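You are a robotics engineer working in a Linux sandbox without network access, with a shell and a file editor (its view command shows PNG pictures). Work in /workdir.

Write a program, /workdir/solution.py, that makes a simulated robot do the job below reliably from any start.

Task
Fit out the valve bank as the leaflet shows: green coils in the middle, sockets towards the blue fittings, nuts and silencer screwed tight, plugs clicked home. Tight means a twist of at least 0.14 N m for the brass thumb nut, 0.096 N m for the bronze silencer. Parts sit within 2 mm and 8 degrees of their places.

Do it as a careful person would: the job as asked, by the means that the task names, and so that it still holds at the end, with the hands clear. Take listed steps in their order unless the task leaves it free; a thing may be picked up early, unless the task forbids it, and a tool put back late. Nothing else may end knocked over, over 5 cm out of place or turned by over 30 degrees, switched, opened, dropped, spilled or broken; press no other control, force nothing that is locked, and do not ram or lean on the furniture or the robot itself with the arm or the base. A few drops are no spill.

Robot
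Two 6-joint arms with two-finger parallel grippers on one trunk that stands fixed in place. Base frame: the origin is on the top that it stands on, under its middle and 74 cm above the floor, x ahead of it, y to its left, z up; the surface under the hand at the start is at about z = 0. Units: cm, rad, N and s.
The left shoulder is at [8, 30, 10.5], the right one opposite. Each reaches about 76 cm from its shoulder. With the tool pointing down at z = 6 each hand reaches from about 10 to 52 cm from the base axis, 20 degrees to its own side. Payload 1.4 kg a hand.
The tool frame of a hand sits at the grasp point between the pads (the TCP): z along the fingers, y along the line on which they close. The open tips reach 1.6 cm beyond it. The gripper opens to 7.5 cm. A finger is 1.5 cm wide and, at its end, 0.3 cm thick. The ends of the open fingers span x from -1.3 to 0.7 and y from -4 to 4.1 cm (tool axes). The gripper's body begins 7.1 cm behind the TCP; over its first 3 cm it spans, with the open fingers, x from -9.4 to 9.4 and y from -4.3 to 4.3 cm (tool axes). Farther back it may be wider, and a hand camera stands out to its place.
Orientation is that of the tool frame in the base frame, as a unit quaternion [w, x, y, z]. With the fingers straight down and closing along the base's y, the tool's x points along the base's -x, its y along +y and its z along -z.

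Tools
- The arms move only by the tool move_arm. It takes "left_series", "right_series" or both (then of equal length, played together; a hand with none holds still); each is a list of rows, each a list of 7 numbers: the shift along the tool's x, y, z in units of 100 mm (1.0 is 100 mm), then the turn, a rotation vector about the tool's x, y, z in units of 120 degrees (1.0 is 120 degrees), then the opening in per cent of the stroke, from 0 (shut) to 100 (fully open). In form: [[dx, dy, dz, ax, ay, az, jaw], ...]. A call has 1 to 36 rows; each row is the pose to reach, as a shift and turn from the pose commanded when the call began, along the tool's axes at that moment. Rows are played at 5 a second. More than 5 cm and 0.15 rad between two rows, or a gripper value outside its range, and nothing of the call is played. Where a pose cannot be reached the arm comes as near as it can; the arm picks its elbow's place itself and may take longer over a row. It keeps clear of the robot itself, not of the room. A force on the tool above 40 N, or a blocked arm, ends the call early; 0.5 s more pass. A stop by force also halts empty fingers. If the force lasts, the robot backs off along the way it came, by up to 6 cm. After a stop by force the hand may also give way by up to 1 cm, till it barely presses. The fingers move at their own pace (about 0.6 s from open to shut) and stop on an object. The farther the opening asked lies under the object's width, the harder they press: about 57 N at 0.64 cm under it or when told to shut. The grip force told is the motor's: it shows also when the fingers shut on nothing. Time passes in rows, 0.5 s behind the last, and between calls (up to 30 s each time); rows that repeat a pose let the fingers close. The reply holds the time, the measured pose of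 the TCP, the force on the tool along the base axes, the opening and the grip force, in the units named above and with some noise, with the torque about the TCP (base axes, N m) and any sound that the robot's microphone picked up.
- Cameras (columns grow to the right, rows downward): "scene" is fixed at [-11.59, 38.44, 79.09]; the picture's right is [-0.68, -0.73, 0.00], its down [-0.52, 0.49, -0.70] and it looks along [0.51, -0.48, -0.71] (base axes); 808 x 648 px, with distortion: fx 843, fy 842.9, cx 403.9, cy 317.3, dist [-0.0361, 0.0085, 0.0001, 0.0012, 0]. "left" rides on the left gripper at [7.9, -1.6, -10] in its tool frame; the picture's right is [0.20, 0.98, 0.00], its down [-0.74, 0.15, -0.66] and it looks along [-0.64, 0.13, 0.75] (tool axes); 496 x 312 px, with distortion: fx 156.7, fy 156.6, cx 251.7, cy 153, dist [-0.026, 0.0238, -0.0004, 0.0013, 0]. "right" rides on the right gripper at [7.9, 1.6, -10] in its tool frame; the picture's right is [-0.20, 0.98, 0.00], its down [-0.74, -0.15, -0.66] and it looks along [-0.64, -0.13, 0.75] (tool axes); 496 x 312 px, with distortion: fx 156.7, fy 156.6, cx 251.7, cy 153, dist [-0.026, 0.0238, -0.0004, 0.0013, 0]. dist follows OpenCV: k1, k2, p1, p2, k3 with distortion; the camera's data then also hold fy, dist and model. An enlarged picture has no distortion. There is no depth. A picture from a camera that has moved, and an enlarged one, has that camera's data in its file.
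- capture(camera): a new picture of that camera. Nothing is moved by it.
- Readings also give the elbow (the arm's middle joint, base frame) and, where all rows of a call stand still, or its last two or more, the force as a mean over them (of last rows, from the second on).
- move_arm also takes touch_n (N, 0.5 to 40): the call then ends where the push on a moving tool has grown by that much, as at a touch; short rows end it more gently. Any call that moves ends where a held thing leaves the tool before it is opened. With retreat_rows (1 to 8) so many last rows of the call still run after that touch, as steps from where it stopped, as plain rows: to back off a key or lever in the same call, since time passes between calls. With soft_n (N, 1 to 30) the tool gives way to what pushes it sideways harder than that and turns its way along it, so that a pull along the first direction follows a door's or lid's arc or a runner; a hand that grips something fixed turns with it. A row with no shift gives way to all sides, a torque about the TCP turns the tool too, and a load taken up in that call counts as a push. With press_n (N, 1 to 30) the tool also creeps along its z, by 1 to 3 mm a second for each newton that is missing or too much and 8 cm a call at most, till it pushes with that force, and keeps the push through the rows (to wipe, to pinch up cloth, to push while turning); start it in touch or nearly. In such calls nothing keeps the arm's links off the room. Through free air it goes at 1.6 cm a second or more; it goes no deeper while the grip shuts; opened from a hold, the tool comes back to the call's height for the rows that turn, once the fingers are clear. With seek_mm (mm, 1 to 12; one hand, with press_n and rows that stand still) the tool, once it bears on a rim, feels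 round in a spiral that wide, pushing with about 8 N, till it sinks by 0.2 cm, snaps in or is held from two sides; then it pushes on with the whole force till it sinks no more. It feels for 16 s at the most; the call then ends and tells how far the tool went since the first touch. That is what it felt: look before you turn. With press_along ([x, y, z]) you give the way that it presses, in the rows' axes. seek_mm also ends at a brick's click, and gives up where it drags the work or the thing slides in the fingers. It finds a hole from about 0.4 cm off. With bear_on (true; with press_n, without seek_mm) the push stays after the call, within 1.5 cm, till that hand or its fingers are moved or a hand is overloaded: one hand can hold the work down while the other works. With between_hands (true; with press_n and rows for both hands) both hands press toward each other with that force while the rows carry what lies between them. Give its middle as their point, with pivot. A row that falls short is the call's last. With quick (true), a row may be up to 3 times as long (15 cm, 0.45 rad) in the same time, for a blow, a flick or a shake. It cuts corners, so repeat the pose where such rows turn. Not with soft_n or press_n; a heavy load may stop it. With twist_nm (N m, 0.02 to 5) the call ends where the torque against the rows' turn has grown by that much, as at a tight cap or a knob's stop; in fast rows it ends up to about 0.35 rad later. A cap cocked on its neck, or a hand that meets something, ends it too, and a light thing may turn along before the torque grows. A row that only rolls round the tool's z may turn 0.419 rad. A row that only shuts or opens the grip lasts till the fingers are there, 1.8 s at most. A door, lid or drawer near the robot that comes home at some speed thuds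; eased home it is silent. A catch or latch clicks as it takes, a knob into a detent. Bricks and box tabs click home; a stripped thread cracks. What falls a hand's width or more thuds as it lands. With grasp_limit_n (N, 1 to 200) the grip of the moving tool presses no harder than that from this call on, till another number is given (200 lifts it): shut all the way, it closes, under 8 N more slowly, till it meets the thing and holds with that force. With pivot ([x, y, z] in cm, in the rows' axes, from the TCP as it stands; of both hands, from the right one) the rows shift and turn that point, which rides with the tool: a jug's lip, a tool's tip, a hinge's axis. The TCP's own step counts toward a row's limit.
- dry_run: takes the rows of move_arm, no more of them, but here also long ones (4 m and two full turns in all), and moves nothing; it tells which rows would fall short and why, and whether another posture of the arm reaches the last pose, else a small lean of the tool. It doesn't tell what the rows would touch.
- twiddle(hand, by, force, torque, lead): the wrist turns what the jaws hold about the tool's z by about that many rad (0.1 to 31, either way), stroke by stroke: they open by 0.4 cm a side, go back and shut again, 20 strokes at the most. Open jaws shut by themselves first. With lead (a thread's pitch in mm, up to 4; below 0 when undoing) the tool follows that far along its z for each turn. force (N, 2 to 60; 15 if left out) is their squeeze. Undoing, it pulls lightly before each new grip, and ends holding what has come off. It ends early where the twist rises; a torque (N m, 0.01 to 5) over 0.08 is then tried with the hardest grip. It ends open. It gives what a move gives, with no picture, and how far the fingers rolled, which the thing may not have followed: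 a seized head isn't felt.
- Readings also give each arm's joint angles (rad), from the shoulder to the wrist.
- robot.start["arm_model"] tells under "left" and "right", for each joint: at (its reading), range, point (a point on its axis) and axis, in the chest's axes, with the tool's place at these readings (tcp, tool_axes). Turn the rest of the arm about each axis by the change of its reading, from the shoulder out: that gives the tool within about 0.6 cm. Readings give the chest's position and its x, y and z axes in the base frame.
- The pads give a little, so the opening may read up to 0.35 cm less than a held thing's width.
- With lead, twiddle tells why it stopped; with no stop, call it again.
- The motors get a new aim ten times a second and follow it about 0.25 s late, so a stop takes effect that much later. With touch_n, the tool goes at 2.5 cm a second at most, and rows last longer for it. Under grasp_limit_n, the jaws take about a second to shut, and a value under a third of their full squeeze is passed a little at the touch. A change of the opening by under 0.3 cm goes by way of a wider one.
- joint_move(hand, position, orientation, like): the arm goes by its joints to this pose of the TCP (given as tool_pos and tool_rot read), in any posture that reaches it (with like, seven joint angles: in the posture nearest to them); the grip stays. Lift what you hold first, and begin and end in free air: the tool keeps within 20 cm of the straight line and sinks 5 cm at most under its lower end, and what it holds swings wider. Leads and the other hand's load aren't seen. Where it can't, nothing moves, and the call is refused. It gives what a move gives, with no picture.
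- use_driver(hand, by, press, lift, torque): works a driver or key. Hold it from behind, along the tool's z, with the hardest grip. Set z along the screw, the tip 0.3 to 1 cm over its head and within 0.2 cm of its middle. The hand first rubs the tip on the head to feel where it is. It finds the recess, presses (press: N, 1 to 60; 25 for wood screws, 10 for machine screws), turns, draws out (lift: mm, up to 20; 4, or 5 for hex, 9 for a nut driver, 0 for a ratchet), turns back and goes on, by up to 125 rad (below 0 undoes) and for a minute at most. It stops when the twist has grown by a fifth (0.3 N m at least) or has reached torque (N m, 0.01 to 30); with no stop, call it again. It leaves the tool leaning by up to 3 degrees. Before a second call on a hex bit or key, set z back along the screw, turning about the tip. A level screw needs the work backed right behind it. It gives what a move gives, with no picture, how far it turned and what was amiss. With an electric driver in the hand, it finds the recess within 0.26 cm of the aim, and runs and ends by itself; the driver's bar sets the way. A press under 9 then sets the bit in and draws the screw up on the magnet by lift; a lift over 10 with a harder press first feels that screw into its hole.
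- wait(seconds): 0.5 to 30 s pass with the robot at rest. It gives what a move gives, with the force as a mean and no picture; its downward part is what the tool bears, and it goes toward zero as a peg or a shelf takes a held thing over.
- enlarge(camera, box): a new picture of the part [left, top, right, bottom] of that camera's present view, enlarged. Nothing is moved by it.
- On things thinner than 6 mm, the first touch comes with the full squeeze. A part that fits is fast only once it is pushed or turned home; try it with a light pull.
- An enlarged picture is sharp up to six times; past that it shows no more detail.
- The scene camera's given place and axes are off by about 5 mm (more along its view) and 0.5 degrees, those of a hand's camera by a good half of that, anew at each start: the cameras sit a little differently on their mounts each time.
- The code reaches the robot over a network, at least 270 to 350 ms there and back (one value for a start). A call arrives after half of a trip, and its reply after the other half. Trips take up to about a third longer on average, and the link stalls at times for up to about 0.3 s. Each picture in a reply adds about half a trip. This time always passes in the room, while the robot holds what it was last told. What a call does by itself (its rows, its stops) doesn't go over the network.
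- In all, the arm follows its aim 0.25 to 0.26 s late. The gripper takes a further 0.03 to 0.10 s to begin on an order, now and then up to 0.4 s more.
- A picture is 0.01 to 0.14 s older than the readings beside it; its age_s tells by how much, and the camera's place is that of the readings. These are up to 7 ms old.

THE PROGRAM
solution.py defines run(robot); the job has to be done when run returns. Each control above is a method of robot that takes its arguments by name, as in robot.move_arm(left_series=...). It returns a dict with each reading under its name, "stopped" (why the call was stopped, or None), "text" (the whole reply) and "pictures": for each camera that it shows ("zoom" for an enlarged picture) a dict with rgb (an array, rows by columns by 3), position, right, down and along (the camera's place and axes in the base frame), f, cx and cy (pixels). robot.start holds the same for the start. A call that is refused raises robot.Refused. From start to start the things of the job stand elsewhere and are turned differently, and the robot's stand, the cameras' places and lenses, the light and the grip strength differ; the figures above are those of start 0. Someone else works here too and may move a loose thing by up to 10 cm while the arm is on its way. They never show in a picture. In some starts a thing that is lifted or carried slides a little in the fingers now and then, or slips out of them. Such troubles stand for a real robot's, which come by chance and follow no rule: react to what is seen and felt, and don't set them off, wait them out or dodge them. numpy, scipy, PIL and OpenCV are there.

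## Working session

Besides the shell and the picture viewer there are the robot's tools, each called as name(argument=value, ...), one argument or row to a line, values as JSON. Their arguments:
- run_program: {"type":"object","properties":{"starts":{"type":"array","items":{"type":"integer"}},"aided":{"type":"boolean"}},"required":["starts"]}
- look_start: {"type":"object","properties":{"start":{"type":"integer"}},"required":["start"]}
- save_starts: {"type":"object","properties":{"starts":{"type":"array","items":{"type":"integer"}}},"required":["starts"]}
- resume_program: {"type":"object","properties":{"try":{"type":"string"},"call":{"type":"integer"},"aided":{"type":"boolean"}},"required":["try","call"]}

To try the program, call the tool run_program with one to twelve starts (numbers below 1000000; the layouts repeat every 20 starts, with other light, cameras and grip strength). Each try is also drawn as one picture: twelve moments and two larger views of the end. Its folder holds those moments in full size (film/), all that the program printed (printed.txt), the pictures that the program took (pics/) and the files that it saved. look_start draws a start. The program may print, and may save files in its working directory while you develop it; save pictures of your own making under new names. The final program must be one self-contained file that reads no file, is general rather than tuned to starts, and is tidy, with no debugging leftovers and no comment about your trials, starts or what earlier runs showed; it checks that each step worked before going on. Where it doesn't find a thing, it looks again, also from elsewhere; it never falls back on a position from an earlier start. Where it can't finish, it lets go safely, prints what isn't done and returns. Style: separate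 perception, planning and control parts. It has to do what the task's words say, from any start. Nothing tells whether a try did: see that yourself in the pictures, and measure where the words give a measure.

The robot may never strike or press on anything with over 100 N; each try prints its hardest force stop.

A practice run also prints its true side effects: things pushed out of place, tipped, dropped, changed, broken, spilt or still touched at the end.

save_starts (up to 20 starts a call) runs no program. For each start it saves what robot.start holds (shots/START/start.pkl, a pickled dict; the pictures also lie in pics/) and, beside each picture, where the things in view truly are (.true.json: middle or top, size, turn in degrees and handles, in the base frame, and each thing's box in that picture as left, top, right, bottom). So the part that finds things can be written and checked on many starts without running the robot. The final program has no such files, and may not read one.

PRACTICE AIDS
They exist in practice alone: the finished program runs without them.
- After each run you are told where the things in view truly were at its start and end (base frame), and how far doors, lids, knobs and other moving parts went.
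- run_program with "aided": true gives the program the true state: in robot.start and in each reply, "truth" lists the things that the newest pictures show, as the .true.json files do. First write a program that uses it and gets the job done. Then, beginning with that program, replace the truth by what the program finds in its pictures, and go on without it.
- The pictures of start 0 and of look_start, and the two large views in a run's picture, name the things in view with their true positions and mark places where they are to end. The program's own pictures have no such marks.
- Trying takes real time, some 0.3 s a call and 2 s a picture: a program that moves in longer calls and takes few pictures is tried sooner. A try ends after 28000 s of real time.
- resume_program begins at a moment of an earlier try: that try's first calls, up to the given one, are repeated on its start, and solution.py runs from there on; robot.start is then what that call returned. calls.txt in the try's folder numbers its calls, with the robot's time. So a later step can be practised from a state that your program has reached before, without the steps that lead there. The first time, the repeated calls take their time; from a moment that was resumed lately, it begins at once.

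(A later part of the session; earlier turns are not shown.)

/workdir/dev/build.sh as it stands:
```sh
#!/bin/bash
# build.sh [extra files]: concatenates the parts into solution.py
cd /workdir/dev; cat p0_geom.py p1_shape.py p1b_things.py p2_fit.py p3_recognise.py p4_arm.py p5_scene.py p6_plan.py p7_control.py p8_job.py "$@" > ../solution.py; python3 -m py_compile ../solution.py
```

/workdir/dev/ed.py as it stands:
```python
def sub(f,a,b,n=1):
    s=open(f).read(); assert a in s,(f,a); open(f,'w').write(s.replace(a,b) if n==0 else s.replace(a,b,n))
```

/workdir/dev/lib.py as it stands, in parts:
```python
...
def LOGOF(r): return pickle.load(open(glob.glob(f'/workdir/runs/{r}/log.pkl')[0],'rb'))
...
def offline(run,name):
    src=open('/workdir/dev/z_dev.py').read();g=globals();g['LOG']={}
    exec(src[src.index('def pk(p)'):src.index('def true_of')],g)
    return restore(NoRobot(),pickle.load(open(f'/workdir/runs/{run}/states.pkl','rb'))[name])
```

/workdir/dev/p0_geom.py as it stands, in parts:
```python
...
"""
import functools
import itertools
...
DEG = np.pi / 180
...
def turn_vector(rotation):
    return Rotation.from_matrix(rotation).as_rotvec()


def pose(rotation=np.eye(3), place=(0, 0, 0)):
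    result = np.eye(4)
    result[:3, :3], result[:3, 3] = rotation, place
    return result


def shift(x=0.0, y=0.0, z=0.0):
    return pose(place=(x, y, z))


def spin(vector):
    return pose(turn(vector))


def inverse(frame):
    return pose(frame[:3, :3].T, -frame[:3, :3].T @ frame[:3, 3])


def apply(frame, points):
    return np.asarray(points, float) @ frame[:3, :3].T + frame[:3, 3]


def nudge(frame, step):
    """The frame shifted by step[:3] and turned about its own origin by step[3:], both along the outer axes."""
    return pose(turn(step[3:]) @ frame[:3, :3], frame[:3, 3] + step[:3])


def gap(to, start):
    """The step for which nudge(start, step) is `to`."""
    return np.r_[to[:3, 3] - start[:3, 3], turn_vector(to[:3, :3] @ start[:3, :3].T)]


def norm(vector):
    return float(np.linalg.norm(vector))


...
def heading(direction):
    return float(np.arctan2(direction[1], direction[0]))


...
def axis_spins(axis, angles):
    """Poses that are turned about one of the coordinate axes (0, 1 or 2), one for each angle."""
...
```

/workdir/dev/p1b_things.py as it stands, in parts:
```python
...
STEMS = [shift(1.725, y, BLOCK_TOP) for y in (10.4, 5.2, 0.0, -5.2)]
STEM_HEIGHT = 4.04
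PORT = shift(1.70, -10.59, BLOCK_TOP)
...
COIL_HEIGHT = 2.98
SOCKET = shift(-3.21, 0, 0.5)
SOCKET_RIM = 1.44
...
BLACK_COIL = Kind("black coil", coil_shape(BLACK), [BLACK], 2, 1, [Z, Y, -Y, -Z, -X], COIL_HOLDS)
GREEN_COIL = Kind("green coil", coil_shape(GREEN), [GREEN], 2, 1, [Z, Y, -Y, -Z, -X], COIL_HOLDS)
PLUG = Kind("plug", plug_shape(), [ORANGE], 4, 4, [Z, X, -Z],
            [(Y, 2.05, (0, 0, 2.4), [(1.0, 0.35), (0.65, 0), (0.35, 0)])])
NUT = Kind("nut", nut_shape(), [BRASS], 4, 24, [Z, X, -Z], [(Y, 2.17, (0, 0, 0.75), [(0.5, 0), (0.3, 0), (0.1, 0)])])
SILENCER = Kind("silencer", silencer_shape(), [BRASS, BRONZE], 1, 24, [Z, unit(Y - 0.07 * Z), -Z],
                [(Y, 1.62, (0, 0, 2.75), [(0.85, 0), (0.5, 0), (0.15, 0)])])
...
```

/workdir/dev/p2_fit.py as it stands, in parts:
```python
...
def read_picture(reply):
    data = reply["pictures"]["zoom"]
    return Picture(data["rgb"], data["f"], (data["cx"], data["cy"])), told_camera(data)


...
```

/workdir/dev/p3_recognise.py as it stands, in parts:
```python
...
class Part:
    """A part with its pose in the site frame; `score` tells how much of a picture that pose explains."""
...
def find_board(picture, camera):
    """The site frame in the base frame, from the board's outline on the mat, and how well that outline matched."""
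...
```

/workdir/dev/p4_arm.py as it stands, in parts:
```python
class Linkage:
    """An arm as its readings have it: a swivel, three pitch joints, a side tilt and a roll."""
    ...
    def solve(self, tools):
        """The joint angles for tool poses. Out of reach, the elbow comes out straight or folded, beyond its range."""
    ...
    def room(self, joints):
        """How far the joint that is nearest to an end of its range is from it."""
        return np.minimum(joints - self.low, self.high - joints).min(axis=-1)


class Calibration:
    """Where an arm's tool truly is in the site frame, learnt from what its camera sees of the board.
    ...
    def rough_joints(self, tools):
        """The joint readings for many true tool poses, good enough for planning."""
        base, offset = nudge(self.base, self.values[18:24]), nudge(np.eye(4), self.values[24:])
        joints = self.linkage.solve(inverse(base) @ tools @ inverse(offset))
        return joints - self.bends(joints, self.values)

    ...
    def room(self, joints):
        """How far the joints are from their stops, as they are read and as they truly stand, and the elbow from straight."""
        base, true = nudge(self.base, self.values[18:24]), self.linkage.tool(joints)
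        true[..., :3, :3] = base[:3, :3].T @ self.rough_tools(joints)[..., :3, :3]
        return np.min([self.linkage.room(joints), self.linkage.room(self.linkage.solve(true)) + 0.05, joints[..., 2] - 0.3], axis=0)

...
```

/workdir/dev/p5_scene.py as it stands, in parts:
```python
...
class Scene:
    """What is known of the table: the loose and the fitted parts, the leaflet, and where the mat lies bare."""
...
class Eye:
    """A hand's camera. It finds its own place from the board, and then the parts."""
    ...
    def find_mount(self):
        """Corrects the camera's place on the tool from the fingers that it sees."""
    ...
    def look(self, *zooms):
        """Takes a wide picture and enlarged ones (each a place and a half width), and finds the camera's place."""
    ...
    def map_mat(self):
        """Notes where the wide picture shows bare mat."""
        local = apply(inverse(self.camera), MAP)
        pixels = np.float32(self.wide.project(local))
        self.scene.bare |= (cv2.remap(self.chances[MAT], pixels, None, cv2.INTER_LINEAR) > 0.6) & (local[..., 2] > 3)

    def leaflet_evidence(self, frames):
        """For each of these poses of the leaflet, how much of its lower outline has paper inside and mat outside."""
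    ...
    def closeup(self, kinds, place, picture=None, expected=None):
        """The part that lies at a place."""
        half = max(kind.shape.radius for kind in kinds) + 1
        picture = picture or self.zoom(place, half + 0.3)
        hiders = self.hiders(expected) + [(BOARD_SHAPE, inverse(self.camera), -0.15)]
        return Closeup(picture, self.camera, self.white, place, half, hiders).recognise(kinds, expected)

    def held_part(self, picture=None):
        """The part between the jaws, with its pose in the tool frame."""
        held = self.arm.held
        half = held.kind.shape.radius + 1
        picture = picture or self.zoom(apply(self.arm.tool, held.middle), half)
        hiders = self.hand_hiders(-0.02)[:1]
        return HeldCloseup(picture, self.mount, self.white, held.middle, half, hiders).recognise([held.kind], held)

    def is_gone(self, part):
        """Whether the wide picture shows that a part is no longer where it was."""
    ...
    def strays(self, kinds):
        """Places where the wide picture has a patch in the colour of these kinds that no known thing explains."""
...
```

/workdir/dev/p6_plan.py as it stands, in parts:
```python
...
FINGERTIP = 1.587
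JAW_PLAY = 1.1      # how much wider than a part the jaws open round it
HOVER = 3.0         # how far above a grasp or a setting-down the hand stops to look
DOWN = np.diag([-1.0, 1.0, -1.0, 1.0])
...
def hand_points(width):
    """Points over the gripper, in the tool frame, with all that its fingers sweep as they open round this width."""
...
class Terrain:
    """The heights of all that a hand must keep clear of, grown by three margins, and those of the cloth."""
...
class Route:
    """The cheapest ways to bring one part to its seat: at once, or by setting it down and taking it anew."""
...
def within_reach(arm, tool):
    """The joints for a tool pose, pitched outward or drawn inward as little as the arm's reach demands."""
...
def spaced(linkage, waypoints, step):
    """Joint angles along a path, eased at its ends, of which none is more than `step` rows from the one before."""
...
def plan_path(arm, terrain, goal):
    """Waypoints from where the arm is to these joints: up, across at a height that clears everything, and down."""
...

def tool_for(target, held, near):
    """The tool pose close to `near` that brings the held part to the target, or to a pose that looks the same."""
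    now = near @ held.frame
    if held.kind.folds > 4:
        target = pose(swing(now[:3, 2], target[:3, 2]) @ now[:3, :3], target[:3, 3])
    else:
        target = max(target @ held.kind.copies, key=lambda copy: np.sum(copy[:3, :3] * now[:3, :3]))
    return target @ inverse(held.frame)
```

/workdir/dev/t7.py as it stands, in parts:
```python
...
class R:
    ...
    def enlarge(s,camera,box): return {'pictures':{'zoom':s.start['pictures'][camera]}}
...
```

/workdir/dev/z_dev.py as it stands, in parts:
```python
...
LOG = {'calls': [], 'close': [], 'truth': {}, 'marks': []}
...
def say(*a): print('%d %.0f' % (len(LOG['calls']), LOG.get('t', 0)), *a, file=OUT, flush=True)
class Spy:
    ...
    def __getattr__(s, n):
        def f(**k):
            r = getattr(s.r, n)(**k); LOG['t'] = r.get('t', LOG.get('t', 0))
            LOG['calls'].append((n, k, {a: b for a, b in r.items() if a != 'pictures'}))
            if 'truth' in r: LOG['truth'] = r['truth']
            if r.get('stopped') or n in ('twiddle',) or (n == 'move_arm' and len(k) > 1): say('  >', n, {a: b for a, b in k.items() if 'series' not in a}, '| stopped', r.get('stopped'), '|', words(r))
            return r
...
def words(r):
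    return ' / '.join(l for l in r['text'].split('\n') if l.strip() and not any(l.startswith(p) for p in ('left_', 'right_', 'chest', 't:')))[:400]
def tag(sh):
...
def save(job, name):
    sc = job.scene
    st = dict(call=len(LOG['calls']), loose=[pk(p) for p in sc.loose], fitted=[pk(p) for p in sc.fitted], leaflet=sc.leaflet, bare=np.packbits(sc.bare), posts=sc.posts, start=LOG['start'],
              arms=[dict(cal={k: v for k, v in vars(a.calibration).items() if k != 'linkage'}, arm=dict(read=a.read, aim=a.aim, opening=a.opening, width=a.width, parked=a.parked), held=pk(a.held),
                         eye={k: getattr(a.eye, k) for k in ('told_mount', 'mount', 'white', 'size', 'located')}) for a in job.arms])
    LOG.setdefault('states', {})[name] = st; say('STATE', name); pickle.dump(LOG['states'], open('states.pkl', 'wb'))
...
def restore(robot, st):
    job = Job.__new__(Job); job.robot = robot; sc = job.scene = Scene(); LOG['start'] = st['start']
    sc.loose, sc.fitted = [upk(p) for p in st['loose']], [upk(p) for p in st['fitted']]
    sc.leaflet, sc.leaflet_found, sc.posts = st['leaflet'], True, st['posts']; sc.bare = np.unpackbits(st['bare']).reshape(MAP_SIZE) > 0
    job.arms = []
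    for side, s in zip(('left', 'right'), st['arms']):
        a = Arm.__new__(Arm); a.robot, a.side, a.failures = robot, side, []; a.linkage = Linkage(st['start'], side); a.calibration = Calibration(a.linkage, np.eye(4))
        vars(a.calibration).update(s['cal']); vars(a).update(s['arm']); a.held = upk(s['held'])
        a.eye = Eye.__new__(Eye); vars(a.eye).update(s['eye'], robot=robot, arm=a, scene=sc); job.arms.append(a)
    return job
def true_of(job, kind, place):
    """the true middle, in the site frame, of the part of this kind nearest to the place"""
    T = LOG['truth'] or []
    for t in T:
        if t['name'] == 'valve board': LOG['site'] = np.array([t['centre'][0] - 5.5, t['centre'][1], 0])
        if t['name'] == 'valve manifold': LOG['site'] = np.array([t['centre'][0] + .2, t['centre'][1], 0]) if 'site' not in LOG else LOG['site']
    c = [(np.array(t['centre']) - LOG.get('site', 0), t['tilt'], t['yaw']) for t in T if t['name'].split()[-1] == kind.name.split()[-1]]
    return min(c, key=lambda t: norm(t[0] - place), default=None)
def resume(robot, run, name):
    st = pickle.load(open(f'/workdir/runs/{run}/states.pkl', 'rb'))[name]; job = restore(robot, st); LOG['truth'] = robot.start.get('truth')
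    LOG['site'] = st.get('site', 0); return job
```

```bash
cd /workdir/dev; python3 - <<'EOF'
from lib import *
for r in glob.glob('../runs/01*/log.pkl'):
    for n,k,x in pickle.load(open(r,'rb'))['calls']:
        if any(w in x['text'] for w in ('sound','thud','click','heard')): print(r,[k for k in x if not k.startswith(('left','right'))],x['text'][-200:])
print(LOGOF('019_start14')['calls'][-4][2].keys())
EOF
cat > p7_control.py <<'EOF'


# ======================================================================================================================
# Control
# ======================================================================================================================

FULL_OPENING = 7.5
SHAKE = np.outer([1, -0.7, 0.45, -0.25, 0], [0.015, 0.015, -0.015, 0.025, 0.025, 0.025])


class Setback(Exception):
    """A move did not go as planned; the job goes on from what is seen next."""


class Arm:
    """One arm: its readings, the pose that it was last told, and the part that it holds."""

    def __init__(self, robot, side, base, scene):
        self.robot, self.side = robot, side
        self.linkage = Linkage(robot.start, side)
        self.calibration = Calibration(self.linkage, base)
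        self.take(robot.start)
        self.aim, self.opening = self.read, FULL_OPENING
        self.held, self.failures, self.parked = None, [], False
        self.eye = Eye(robot, self, scene)

    def take(self, reply):
        w, x, y, z = reply[f"{self.side}_tool_rot"]
        self.read = pose(Rotation.from_quat([x, y, z, w]).as_matrix(), reply[f"{self.side}_tool_pos"])
        self.width, self.posture = reply[f"{self.side}_gripper_width"], reply[f"{self.side}_joint angles"]
        return reply

    @property
    def joints(self):
        return self.linkage.solve(self.read)

    @property
    def tool(self):
        return self.calibration.tool(self.joints)

    def anchor(self):
        """Tells the arm to be where it is, so that the pose from which its rows count is known."""
        self.aim = self.read
        x, y, z, w = map(float, Rotation.from_matrix(self.read[:3, :3]).as_quat())
        with contextlib.suppress(self.robot.Refused):
            self.take(self.robot.joint_move(hand=self.side, position=self.read[:3, 3].tolist(), orientation=[w, x, y, z],
                                            like=list(self.posture)))

    def play(self, aims, **options):
        """Sends the tool through these poses, given as the readings have them."""
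        jaw = float(np.clip(100 * self.opening / FULL_OPENING, 0, 100))
        rows = [[*map(float, step[:3, 3] / 10), *map(float, turn_vector(step[:3, :3]) / (120 * DEG)), jaw]
                for step in inverse(self.aim) @ np.asarray(aims)]
        reply = self.take(self.robot.move_arm(**{f"{self.side}_series": rows}, **options))
        self.aim, self.parked = aims[-1], False
        if reply["stopped"] or "press_n" in options or norm(gap(aims[-1], self.read)[:3]) > 2:
            self.anchor()
        return reply

    def follow(self, waypoints, pace=1.0, shake=0.0):
        """Moves along a path of joint angles. A fading shake at its end frees the joints from their friction."""
        joints = spaced(self.linkage, [self.linkage.solve(self.aim), *waypoints], pace)
        aims = self.linkage.tool(np.vstack([joints, joints[-1] + shake * SHAKE]) if shake else joints)
        for chunk in np.array_split(aims, 1 + (len(aims) - 1) // 36):
            reply = self.play(chunk)
            if reply["stopped"] or norm(gap(chunk[-1], self.read)[:3]) > 2:
                raise Setback(f"the {self.side} arm did not get there: {reply['stopped'] or 'it fell short'}")

    def go(self, tool, pace=0.5, shake=0.0):
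        self.follow([self.calibration.joints(tool)], pace, shake)

    def rise(self, height):
        tool = self.tool
        self.follow([within_reach(self, shift(z=share * height) @ tool) for share in (0.3, 0.6, 1)], 0.3)

    def trim(self, tool, tolerance, shake=0.0):
        """Moves on, against the joints' friction, till the tool is near this pose."""
        for _ in range(3):
            miss = gap(tool, self.tool)
            if norm(miss[:3]) < tolerance and norm(miss[3:]) < 12 * tolerance * DEG:
                break
            start = self.joints if shake else self.linkage.solve(self.aim)
            self.follow([start + self.calibration.joints(tool) - self.joints], 0.5, shake)

    def open(self, opening):
        self.opening = opening
        self.play([self.aim])

    def shut(self, force=200):
        self.opening = 0
        self.play([self.aim], grasp_limit_n=force)

    def roll(self, axis, tool, start, end, rate, **options):
        """Turns a tool pose about the z of a frame, from one angle to another, easing in and out."""
        paces = np.r_[0.3, 0.7, np.ones(int(abs(end - start) / rate)), 0.7, 0.3]
        tools = axis @ axis_spins(2, start + (end - start) * np.cumsum(paces) / paces.sum()) @ inverse(axis) @ tool
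        return self.play(self.linkage.tool(np.array([self.calibration.joints(one) for one in tools])), quick=True, **options)

    def holds_fast(self):
        """Whether a light pull leaves the held part where it is."""
        before = self.tool
        self.go(shift(z=0.9) @ before, 0.1)
        fast = self.tool[2, 3] < before[2, 3] + 0.45
        self.go(before, 0.1)
        return fast
EOF
python3 - <<'EOF'
from ed import sub
sub('p0_geom.py','import functools','import contextlib\nimport functools')
sub('p6_plan.py','''def tool_for(''','''def stroke_range(arm, terrain, tool, width):
    """The widest range of angles through which a hand can turn about its own z at this pose."""
    angles = np.arange(-150, 151, 5) * DEG
    tools = tool @ axis_spins(2, angles)
    joints = arm.calibration.rough_joints(tools)
    crowding = terrain.crowding(arm.linkage, tools, joints, hand_points(width))
    free = (arm.calibration.room(joints) > 0.05) & (crowding < crowding.min() + 0.5)
    runs = [list(run) for inside, run in itertools.groupby(range(len(angles)), free.__getitem__) if inside]
    widest = max(runs, key=len, default=[len(angles) // 2])
    return angles[widest[0]], angles[widest[-1]]


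def tool_for(''')
EOF
cat > p8_job.py <<'EOF'


class Step:
    """A step of the leaflet: a kind of part, its seat, and how far it goes down from the seat's mouth.

    A screwed part also has the twist to give it (N m), how far it goes by its thread, and the height over its seat
    at which the fingertips turn it.
    """

    def __init__(self, name, kind, seat, depth, torque=0.0, thread=0.0, tips=0.0):
        self.name, self.kind, self.seat, self.depth = name, kind, seat, depth
        self.torque, self.thread, self.tips = torque, thread, tips


STEPS = ([Step(f"coil {number}", kind, stem, STEM_HEIGHT) for number, (kind, stem)
          in enumerate(zip((BLACK_COIL, GREEN_COIL, GREEN_COIL, BLACK_COIL), STEMS), 1)]
         + [Step(f"nut {number}", NUT, stem @ shift(z=COIL_HEIGHT), STEM_HEIGHT - COIL_HEIGHT, 0.24, 0.73, 0.42)
            for number, stem in enumerate(STEMS, 1)]
         + [Step(f"plug {number}", PLUG, stem @ SOCKET, SOCKET_RIM - SOCKET[2, 3]) for number, stem in enumerate(STEMS, 1)]
         + [Step("silencer", SILENCER, PORT @ shift(z=-0.8), 0.8, 0.17, 0.55, 2.45)])
LOOKALIKES = [[BLACK_COIL], [GREEN_COIL], [PLUG], [NUT, SILENCER]]
SURVEY_VIEWS = [(-4, 12, 17, 0), (9, 15, 16, 0), (7, 27, 19, 0), (-12, 19, 17, 0)]
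SEARCH_VIEWS = [(-8, 4, 14, 0), (12, 8, 12, -50), (14, 22, 12, -80), (14, 22, 12, 60), (-2, 8, 14, -80), (-10, 14, 14, -90),
                (-10, 24, 14, 70), (3, 27, 20, 70), (-16, 22, 12, 0), (20, 25, 12, 0)]


class Job:
    def __init__(self, robot):
        self.robot, self.scene = robot, Scene()
        width, height = np.shape(robot.start["pictures"]["scene"]["rgb"])[1::-1]
        site, _ = find_board(*read_picture(robot.enlarge(camera="scene", box=[0, 0, width, height])))
        self.arms = [Arm(robot, side, inverse(site), self.scene) for side in ("left", "right")]
        self.place_posts(inverse(site))
        self.leaflet_poses = np.array([shift(x, y) @ spin(Z * yaw * DEG) for x in np.arange(20, 30, 0.3)
                                       for y in np.arange(-22, 22, 0.6) for yaw in np.arange(-6, 6.1, 1.5)])
        self.leaflet_votes = np.zeros(len(self.leaflet_poses))
        self.started, self.done = {}, []

    def place_posts(self, base):
        self.scene.posts = [(apply(base, (0, 0, 0)), 6.5, 60)]
        self.scene.posts += [(apply(base, arm.linkage.foot), 5.5, 13) for arm in self.arms]

    # ---- Moving about

    def travel(self, arm, goal, shake=0.0):
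        for other in self.arms:
            if other is not arm:
                self.park(other)
        arm.follow(plan_path(arm, Terrain(self.scene), goal)[1:], shake=shake)

    def park(self, arm):
        if not arm.parked:
            outward = spin(Z * np.sign(arm.linkage.foot[1]) * 25 * DEG)
            rest = arm.calibration.base @ shift(*arm.linkage.foot[:2]) @ outward @ shift(27, 0, 22) @ DOWN
            arm.follow(plan_path(arm, Terrain(self.scene), within_reach(arm, rest))[1:])
            arm.parked = True

    # ---- Finding the parts

    def missing(self, kind):
        parts = self.scene.loose + self.scene.fitted + [arm.held for arm in self.arms if arm.held]
        return kind.count - sum(part.kind is kind for part in parts)

    def take_stock(self, eye):
        """Drops the parts that the newest wide picture no longer shows, and adds those that it shows anew."""
        scene = self.scene
        if not eye.located:
            return
        scene.loose = [part for part in scene.loose if not eye.is_gone(part)]
        for kinds in LOOKALIKES:
            for place in eye.strays(kinds)[:6]:
                if any(self.missing(kind) > 0 for kind in kinds):
                    part = eye.closeup(kinds, place)
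                    if part.sure and all(norm(part.middle - other.middle) > 1.2 for other in scene.loose + scene.fitted):
                        scene.loose.append(part)

    def view_from(self, arm, x, y, z, yaw):
        side = np.sign(arm.linkage.foot[1])
        self.travel(arm, within_reach(arm, shift(x, side * y, z) @ spin(Z * side * yaw * DEG) @ DOWN))

    def survey(self):
        for arm in self.arms:
            arm.anchor()
        for arm in self.arms:
            for number, view in enumerate(SURVEY_VIEWS):
                arm.opening = 3.0 if number % 2 else FULL_OPENING
                self.view_from(arm, *view)
                if number < 2:
                    arm.eye.find_mount()
                arm.eye.look()
                arm.eye.map_mat()
                self.leaflet_votes += arm.eye.leaflet_evidence(self.leaflet_poses)
                self.scene.leaflet = self.leaflet_poses[self.leaflet_votes.argmax()]
                self.place_posts(nudge(arm.calibration.base, arm.calibration.values[18:24]))
                self.take_stock(arm.eye)
        self.scene.leaflet_found = True

    def search(self, kind):
        """Looks from one place after another till no part of this kind is missing."""
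        for arm in sorted(self.arms, key=lambda arm: arm.parked):
            for view in SURVEY_VIEWS + SEARCH_VIEWS:
                if self.missing(kind) <= 0:
                    return
                arm.opening = FULL_OPENING
                self.view_from(arm, *view)
                arm.eye.look()
                self.take_stock(arm.eye)

    # ---- Taking a part

    def fetch(self, step):
        """Takes up the part for this step that is easiest to bring to its seat; returns its route and the arm."""
        if not any(part.kind is step.kind for part in self.scene.loose):
            self.search(step.kind)
        routes = [Route(self.arms, self.scene, part, step) for part in self.scene.loose if part.kind is step.kind]
        choices = [(*route.pick(route.part.frame), route) for route in routes]
        _, arm, grasp, route = min(choices, key=lambda choice: choice[0], default=(None,) * 4)
        if arm is None:
            raise Setback(f"no {step.kind.name} is found that a hand can take")
        arm, grasp = self.approach(route, arm, grasp)
        self.pick(route.part, arm, grasp)
        return route, arm

    def approach(self, route, arm, grasp):
        """Brings a hand over a part and looks at it closely. Returns the arm and the grasp once the two agree."""
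        part = route.part
        for _ in range(4):
            tool = part.frame @ grasp.frame
            arm.opening = grasp.width + JAW_PLAY
            arm.failures.append(tool)
            self.travel(arm, within_reach(arm, shift(z=HOVER) @ tool), shake=1)
            picture, = arm.eye.look((part.middle, part.kind.shape.radius + 1.3))
            seen = arm.eye.closeup([part.kind], part.middle, picture, part)
            if not seen.sure:
                self.scene.loose.remove(part)
                self.take_stock(arm.eye)
                raise Setback(f"the {part.kind.name} is not where it was")
            arm.failures.pop()
            part.frame, looked = seen.frame, arm
            _, arm, grasp = route.pick(part.frame, (arm, tool))
            if arm is None:
                raise Setback(f"no hand can take the {part.kind.name}")
            change = gap(part.frame @ grasp.frame, tool)
            if arm is looked and norm(change[:3]) < 1.0 and norm(change[3:]) < 12 * DEG:
                return arm, grasp
        raise Setback(f"the {part.kind.name} looks different each time")

    def pick(self, part, arm, grasp):
        tool = part.frame @ grasp.frame
        arm.opening = grasp.width + JAW_PLAY
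        arm.failures.append(tool)
        arm.follow([arm.calibration.joints(shift(z=height) @ tool) for height in (HOVER - 0.6, 1.2, 0.2)], 0.3)
        arm.trim(tool, 0.12)
        miss = (inverse(tool) @ arm.tool)[:3, 3]
        arm.shut()
        self.scene.loose.remove(part)
        arm.held = Part(part.kind, shift(-miss[0], 0, -miss[2]) @ inverse(grasp.frame))
        arm.rise(HOVER)
        self.check_held(arm)
        arm.failures.pop()

    def check_held(self, arm, picture=None):
        seen = arm.eye.held_part(picture) if arm.width > 0.8 else None
        if not (seen and seen.sure):
            raise Setback(f"the {arm.held.kind.name} is not in the hand as it should be")
        arm.held = seen

    # ---- Bringing it to its seat

    def line_up(self, arm, target, height, tolerance):
        """Brings the held part to this height above a target, by what the hand's camera sees of both."""
        tool = target @ inverse(arm.held.frame)
        self.travel(arm, within_reach(arm, shift(z=height + 0.5) @ tool), shake=1)
        for _ in range(3):
            self.look_at_held(arm, target)
            tool = tool_for(target, arm.held, tool)
            miss = gap(shift(z=height) @ tool, arm.tool)
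            arm.trim(shift(z=height) @ tool, tolerance, shake=1)
            if norm(miss[:2]) < 0.3 and norm(miss[3:]) < 1.5 * DEG:
                break
        return tool

    def look_at_held(self, arm, target):
        """Finds anew where the hand and its part are; returns that part's height over the target."""
        pictures = arm.eye.look((apply(arm.tool, arm.held.middle), arm.held.kind.shape.radius + 0.6), (target[:3, 3], 6))
        self.check_held(arm, pictures[0])
        return (arm.tool @ arm.held.frame)[2, 3] - target[2, 3]

    def let_go(self, arm):
        part = Part(arm.held.kind, arm.tool @ arm.held.frame)
        arm.held = None
        arm.open(arm.width + JAW_PLAY)
        return part

    def set_down(self, arm, target):
        tool = self.line_up(arm, target, 0.8, 0.2)
        arm.go(shift(z=-0.15) @ tool, 0.1)
        self.scene.loose.append(self.let_go(arm))
        arm.rise(HOVER)

    def insert(self, arm, step, target):
        """Lowers the held part into its seat as far as it goes unforced, and feels for the way where it meets a rim."""
        tool, goal = self.line_up(arm, target, step.depth + 0.3, 0.08), step.thread + 0.3 * (step.kind is PLUG)
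        for _ in range(3):
            height = arm.tool[2, 3] - tool[2, 3]
            for level in np.linspace(height, goal - 0.25, 2 + int(height - goal))[1:]:
                arm.go(shift(z=level) @ tool, 0.12)
                if arm.tool[2, 3] - tool[2, 3] > level + 0.7:
                    break
            if step.torque or self.look_at_held(arm, target) > goal + 0.2:
                arm.play([arm.aim] * 3, press_n=8, seek_mm=3)
            if self.look_at_held(arm, target) < goal + 0.2:
                return
            tool = tool_for(target, arm.held, tool)
        raise Setback(f"{step.name} does not go into its seat")

    def click(self, arm, step):
        for force in (15, 25, 33):
            reply = arm.play([arm.aim] * 10, press_n=force)
            say('pressed', force, self.look_at_held(arm, step.seat), true_of(self, PLUG, arm.tool[:3, 3]))
            if "click" in reply["text"]:
                break
        say('fast', arm.holds_fast(), self.look_at_held(arm, step.seat), true_of(self, PLUG, arm.tool[:3, 3]))

    def start_thread(self, arm, step):
        tool = arm.tool
        end = stroke_range(arm, Terrain(self.scene), tool, round(arm.width, 1))[1]
        arm.roll(step.seat, shift(z=-0.3) @ tool, 0, min(end, 1.5), 0.14, twist_nm=step.torque)
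        if not arm.holds_fast():
            raise Setback(f"the thread of {step.name} has not caught")

    def screw(self, arm, step, part):
        """Turns a part on its thread, stroke by stroke, till it lies on its seat and bears the twist."""
        width = part.kind.holds[0][1]
        tool = step.seat @ shift(z=step.tips + FINGERTIP) @ DOWN
        first, last = stroke_range(arm, Terrain(self.scene, part), tool, width)
        for _ in range(int(90 / max(last - first, 1))):
            arm.open(width + 1.4)
            arm.roll(step.seat, shift(z=0.1) @ tool, heading((inverse(tool) @ arm.tool)[:3, 0]) * -1, -first, 0.28)
            arm.eye.look()
            arm.shut(40)
            if arm.roll(step.seat, tool, -first, -last, 0.28, twist_nm=0.6 * step.torque)["stopped"]:
                arm.open(width + 1.4)
                middle = -(first + last) / 2
                arm.roll(step.seat, tool, heading((inverse(tool) @ arm.tool)[:3, 0]) * -1, middle + 0.4, 0.28)
                arm.shut()
                if arm.roll(step.seat, tool, middle + 0.4, middle - 0.5, 0.05, twist_nm=step.torque)["stopped"]:
                    arm.open(width + 1.4)
                    return
        raise Setback(f"{step.name} does not get tight")

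    def fit(self, step):
        route, arm = self.fetch(step)
        target, at_seat = route.place(arm)
        say(step.name, arm.side, 'to', target[:3, 3], at_seat)
        if not at_seat:
            self.set_down(arm, target)
            return
        self.insert(arm, step, target)
        say('inserted', true_of(self, step.kind, arm.tool[:3, 3]), 'est', apply(arm.tool, arm.held.middle))
        if step.torque:
            self.start_thread(arm, step)
        elif step.kind is PLUG:
            self.click(arm, step)
        part = self.let_go(arm)
        self.scene.fitted.append(part)
        if step.torque:
            self.screw(arm, step, part)
            part.frame = step.seat
        arm.rise(2.5)
        picture, = arm.eye.look((part.middle, part.kind.shape.radius + 1.3))
        seen = arm.eye.closeup([part.kind], part.middle, picture, part)
        say('done', step.name, 'seen', seen.middle, true_of(self, step.kind, part.middle))
        self.done.append(step)
EOF
python3 - <<'EOF'
from ed import sub
# angles in screw/start_thread: about the seat's z (up), tightening is clockwise = negative
sub('p8_job.py','arm.roll(step.seat, shift(z=-0.3) @ tool, 0, min(end, 1.5)','arm.roll(step.seat, shift(z=-0.3) @ tool, 0, -min(end, 1.5)')
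sub('z_dev.py',"dict(read=a.read,","dict(read=a.read, posture=a.posture,")
sub('z_dev.py',"start=LOG['start'],","start=LOG['start'], site=LOG.get('site', 0), done=[s.name for s in job.done],")
sub('z_dev.py',"    job.arms = []\n","    job.arms = []; job.started = {}; job.done = [s for s in STEPS if s.name in st.get('done', [])]\n")
sub('z_dev.py',"if r.get('stopped') or n in ('twiddle',) or (n == 'move_arm' and len(k) > 1):","if r.get('stopped') or 'press_n' in k or (n != 'enlarge' and words(r)):")
sub('z_dev.py',"if l.strip() and not","if l.strip() and 'joints allow' not in l and not l.startswith('stopped') and not")
sub('z_dev.py',"say('  >', n, {a: b for a, b in k.items() if 'series' not in a}, '| stopped', r.get('stopped'), '|', words(r))","say('  >', n, {a: b for a, b in k.items() if 'series' not in a}, '|', (r.get('stopped') or '').replace('; the commanded pose is now the measured one', ''), '|', words(r))")
EOF
cat > x4.py <<'EOF'
@dev
def run(robot):
    job = resume(robot, '009_start14', 'coil 4'); LOG['site'] = np.array([30.4, 2.5, 0.]); job.done = STEPS[:4]
    for arm in job.arms: arm.posture = None
    for arm in job.arms: arm.take(robot.wait(seconds=.5)); arm.anchor()
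    for step in (STEPS[10], STEPS[12], STEPS[7], STEPS[8]):
        for _ in range(3):
            if step not in job.done: job.fit(step); save(job, '%s %d' % (step.name, _))
EOF
./build.sh z_dev.py x4.py
```

```text
dict_keys(['stopped', 'text', 't', 'left_tool_pos', 'left_tool_rot', 'left_wrist_force', 'left_ft_torque', 'left_gripper_width', 'left_grasp_force', 'left_joint angles', 'left_elbow', 'right_tool_pos', 'right_tool_rot', 'right_wrist_force', 'right_ft_torque', 'right_gripper_width', 'right_grasp_force', 'right_joint angles', 'right_elbow', 'chest position', 'chest axes', 'truth'])
```

resume_program(
  try="009_start14",
  call=139,
  aided=true,
)

```text
start 14: the program ran to its end; ended at 296 s after 42 calls; force stops 0; side effects: valve plug is still touched; picture: runs/020_start14/film.png
truly, at the start (base frame, cm): black valve coil middle [29.9, 21.0, 3.0], turned -90.0 degrees; green valve coil middle [29.9, 27.5, 3.0], turned -90.0 degrees; green valve coil middle [41.4, 21.0, 3.0], turned -90.0 degrees; black valve coil middle [40.1, 27.0, 3.0], turned -125.0 degrees; brass thumb nut middle [48.6, 1.9, 2.2], turned -28.0 degrees; brass thumb nut middle [40.8, -14.3, 2.2], turned 105.0 degrees; brass thumb nut middle [42.5, -23.5, 2.2], turned -7.0 degrees; brass thumb nut middle [46.3, -16.9, 2.2], turned -154.0 degrees; orange indicator plug middle [44.3, -3.9, 3.2], turned 36.0 degrees; orange indicator plug middle [48.3, -8.9, 3.2], turned 92.0 degrees; orange indicator plug middle [36.0, -18.7, 3.2], turned 77.0 degrees; orange indicator plug middle [36.7, -14.4, 3.2], turned 18.0 degrees; bronze silencer middle [38.1, 8.1, 3.3], turned -123.0 degrees; grey work shirt middle [33.8, -42.1, 4.6], its own corners (two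 of the hem, then the upper outer ends) [[43.3, -46.3, 0.2], [40.4, -44.5, 0.2], [43.5, -38.2, 3.1], [43.3, -39.4, 0.4]], the middle of its top edge [28.0, -39.9, 8.0], 12% lying open; blue work shirt middle [32.6, 48.8, 4.4], its own corners (two of the hem, then the upper outer ends) [[23.3, 48.0, 0.3], [33.6, 50.5, 0.2], [24.5, 36.4, 1.2], [25.8, 54.7, 0.1]], the middle of its top edge [43.4, 45.6, 0.5], 12% lying open; valve board middle [35.9, 2.5, 1.4], turned -90.0 degrees
truly, at the end (base frame, cm): black valve coil middle [30.6, 12.9, 5.5], turned -91.0 degrees; green valve coil middle [30.6, 7.7, 5.5], turned -91.0 degrees; green valve coil middle [30.6, 2.5, 5.6], turned -89.0 degrees; black valve coil middle [30.6, -2.7, 5.5], turned -91.0 degrees; brass thumb nut middle [48.6, 1.9, 2.2], turned -29.0 degrees; brass thumb nut middle [40.8, -14.3, 2.2], turned 105.0 degrees; brass thumb nut middle [42.5, -23.5, 2.2], turned -7.0 degrees; brass thumb nut middle [46.3, -16.9, 2.2], turned -154.0 degrees; orange indicator plug middle [28.8, 2.4, 6.4], turned -91.0 degrees; orange indicator plug middle [48.3, -8.9, 3.2], turned 92.0 degrees; orange indicator plug middle [36.0, -18.7, 3.2], turned 77.0 degrees; orange indicator plug middle [36.7, -14.4, 3.2], turned 18.0 degrees; bronze silencer middle [38.1, 8.1, 3.3], turned -123.0 degrees; valve manifold middle [29.7, 2.5, 4.8], turned -90.0 degrees; valve board middle [35.9, 2.5, 1.4], turned -90.0 degrees; blue work shirt middle [32.6, 48.8, 4.4], its own corners (two of the hem, then the upper outer ends) [[23.3, 48.0, 0.3], [33.6, 50.5, 0.2], [24.5, 36.4, 1.2], [25.8, 54.7, 0.1]], the middle of its top edge [43.4, 45.6, 0.5], 12% lying open
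                         ~~~~~^^^^^^^^^^^^^^
  File "solution.py", line 1462, in play
    reply = self.take(self.robot.move_arm(**{f"{self.side}_series": rows}, **options))
                      ~~~~~~~~~~~~~~~~~~~^^^^^^^^^^^^^^^^^^^^^^^^^^^^^^^^^^^^^^^^^^^^
  File "solution.py", line 1800, in f
    r = getattr(s.r, n)(**k); LOG['t'] = r.get('t', LOG.get('t', 0))
           ~~~~~~~~~~~~^^
Refused: 33 is not a number from 1 to 30
```

```bash
cd /workdir/dev; cat > lg.sh <<'EOF'
#!/bin/bash
# lg.sh RUN [extra grep -v pattern]
sed 's/array//g; s/np.float64//g; s/  */ /g' /workdir/runs/$1/log.txt | grep -v "locate .* True\|STATE${2:+\\|$2}" | cut -c1-200
EOF
chmod +x lg.sh; ./lg.sh 020_start14
```

```text
8 244 Closeup 0 plug True [13.89 -6.45 3.26] tilt 0 [0.77 0.83 1. 0. ] ('moved', ([-0.05, -0.07, 0.01]), ([-0.48, 0.14, -1.61]))
13 252 HeldCloseup 1 plug True [-0.36 0.01 1.35] tilt 180 [0.41 0.77 0.9 0. ] ('moved', ([0.04, 0.01, 0.14]), ([-0.08, 0.03, -0.48]))
13 252 plug 3 right to [-1.48 0. 4.49] True
17 260 HeldCloseup 2 plug True [-0.38 0. 1.37] tilt 178 [0.68 0.76 0.89 0. ] ('moved', ([-0.02, -0.01, 0.01]), ([-0.23, 2.19, -0.12]))
22 267 HeldCloseup 3 plug True [-0.37 0.01 1.34] tilt 178 [0.68 0.72 0.89 0. ] ('moved', ([ 0.01, 0.01, -0.03]), ([-0.09, 0.04, -0.12]))
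26 271 HeldCloseup 4 plug True [-0.37 0.01 1.35] tilt 178 [0.63 0.67 0.89 0. ] ('moved', ([-0., -0., 0.]), ([-0.05, 0.01, -0.05]))
27 281 > move_arm {'press_n': 8, 'seek_mm': 3} | stopped in row 3 (right hand): it sank and bears again, or is held from two sides | the right tool went since the first touch: [-0.01, -0.08, -0.43] / 
31 282 HeldCloseup 5 plug True [-0.39 0.01 1.38] tilt 178 [0.59 0.7 0.89 0. ] ('moved', ([-0.02, -0. , 0.03]), ([-0.06, -0.07, 0.08]))
31 282 inserted (([-1.6, -0.1, 6.4]), 3, -91.0) est [-1.53 -0.09 6.4 ]
32 287 > move_arm {'press_n': 15} | | 
36 288 HeldCloseup 6 plug True [-0.39 0.01 1.38] tilt 178 [0.56 0.7 0.88 0. ] ('moved', ([-0., 0., 0.]), ([-0.01, -0.01, 0.02]))
36 288 pressed 15 0.17655430638416192 (([-1.6, -0.1, 6.4]), 4, -91.0)
37 293 > move_arm {'press_n': 25} | | 
41 294 HeldCloseup 7 plug True [-0.39 0.02 1.37] tilt 178 [0.6 0.72 0.88 0. ] ('moved', ([ 0.01, 0.01, -0.01]), ([-0.01, 0.03, -0.13]))
41 294 pressed 25 0.21844755972911578 (([-1.6, -0.1, 6.4]), 6, -91.0)
41 294 Traceback (most recent call last):
 File "solution.py", line 1836, in run
 try: main(Spy(robot))
 ~~~~^^^^^^^^^^^^
 File "solution.py", line 1879, in run
 if step not in job.done: job.fit(step); save(job, '%s %d' % (step.name, _))
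 ~~~~~~~^^^^^^
 File "solution.py", line 1777, in fit
 self.click(arm, step)
 ~~~~~~~~~~^^^^^^^^^^^
 File "solution.py", line 1732, in click
 reply = arm.play([arm.aim] * 10, press_n=force)
 File "solution.py", line 1831, in play
 q0 = s.joints; a0 = s.aim; r = _play(s, aims, **o); LOG['marks'].append((len(LOG['calls']), s.side, q0, s.linkage.solve(np.([a0, *aims])), s.joints, s.tool, r[s.side + '_wrist_force'], s.width)); ret
 ~~~~~^^^^^^^^^^^^^^
 File "solution.py", line 1462, in play
 reply = self.take(self.robot.move_arm(**{f"{self.side}_series": rows}, **options))
 ~~~~~~~~~~~~~~~~~~~^^^^^^^^^^^^^^^^^^^^^^^^^^^^^^^^^^^^^^^^^^^^
 File "solution.py", line 1800, in f
 r = getattr(s.r, n)(**k); LOG['t'] = r.get('t', LOG.get('t', 0))
 ~~~~~~~~~~~~^^
Refused: 33 is not a number from 1 to 30

41 294 cpu 4.145323582
```

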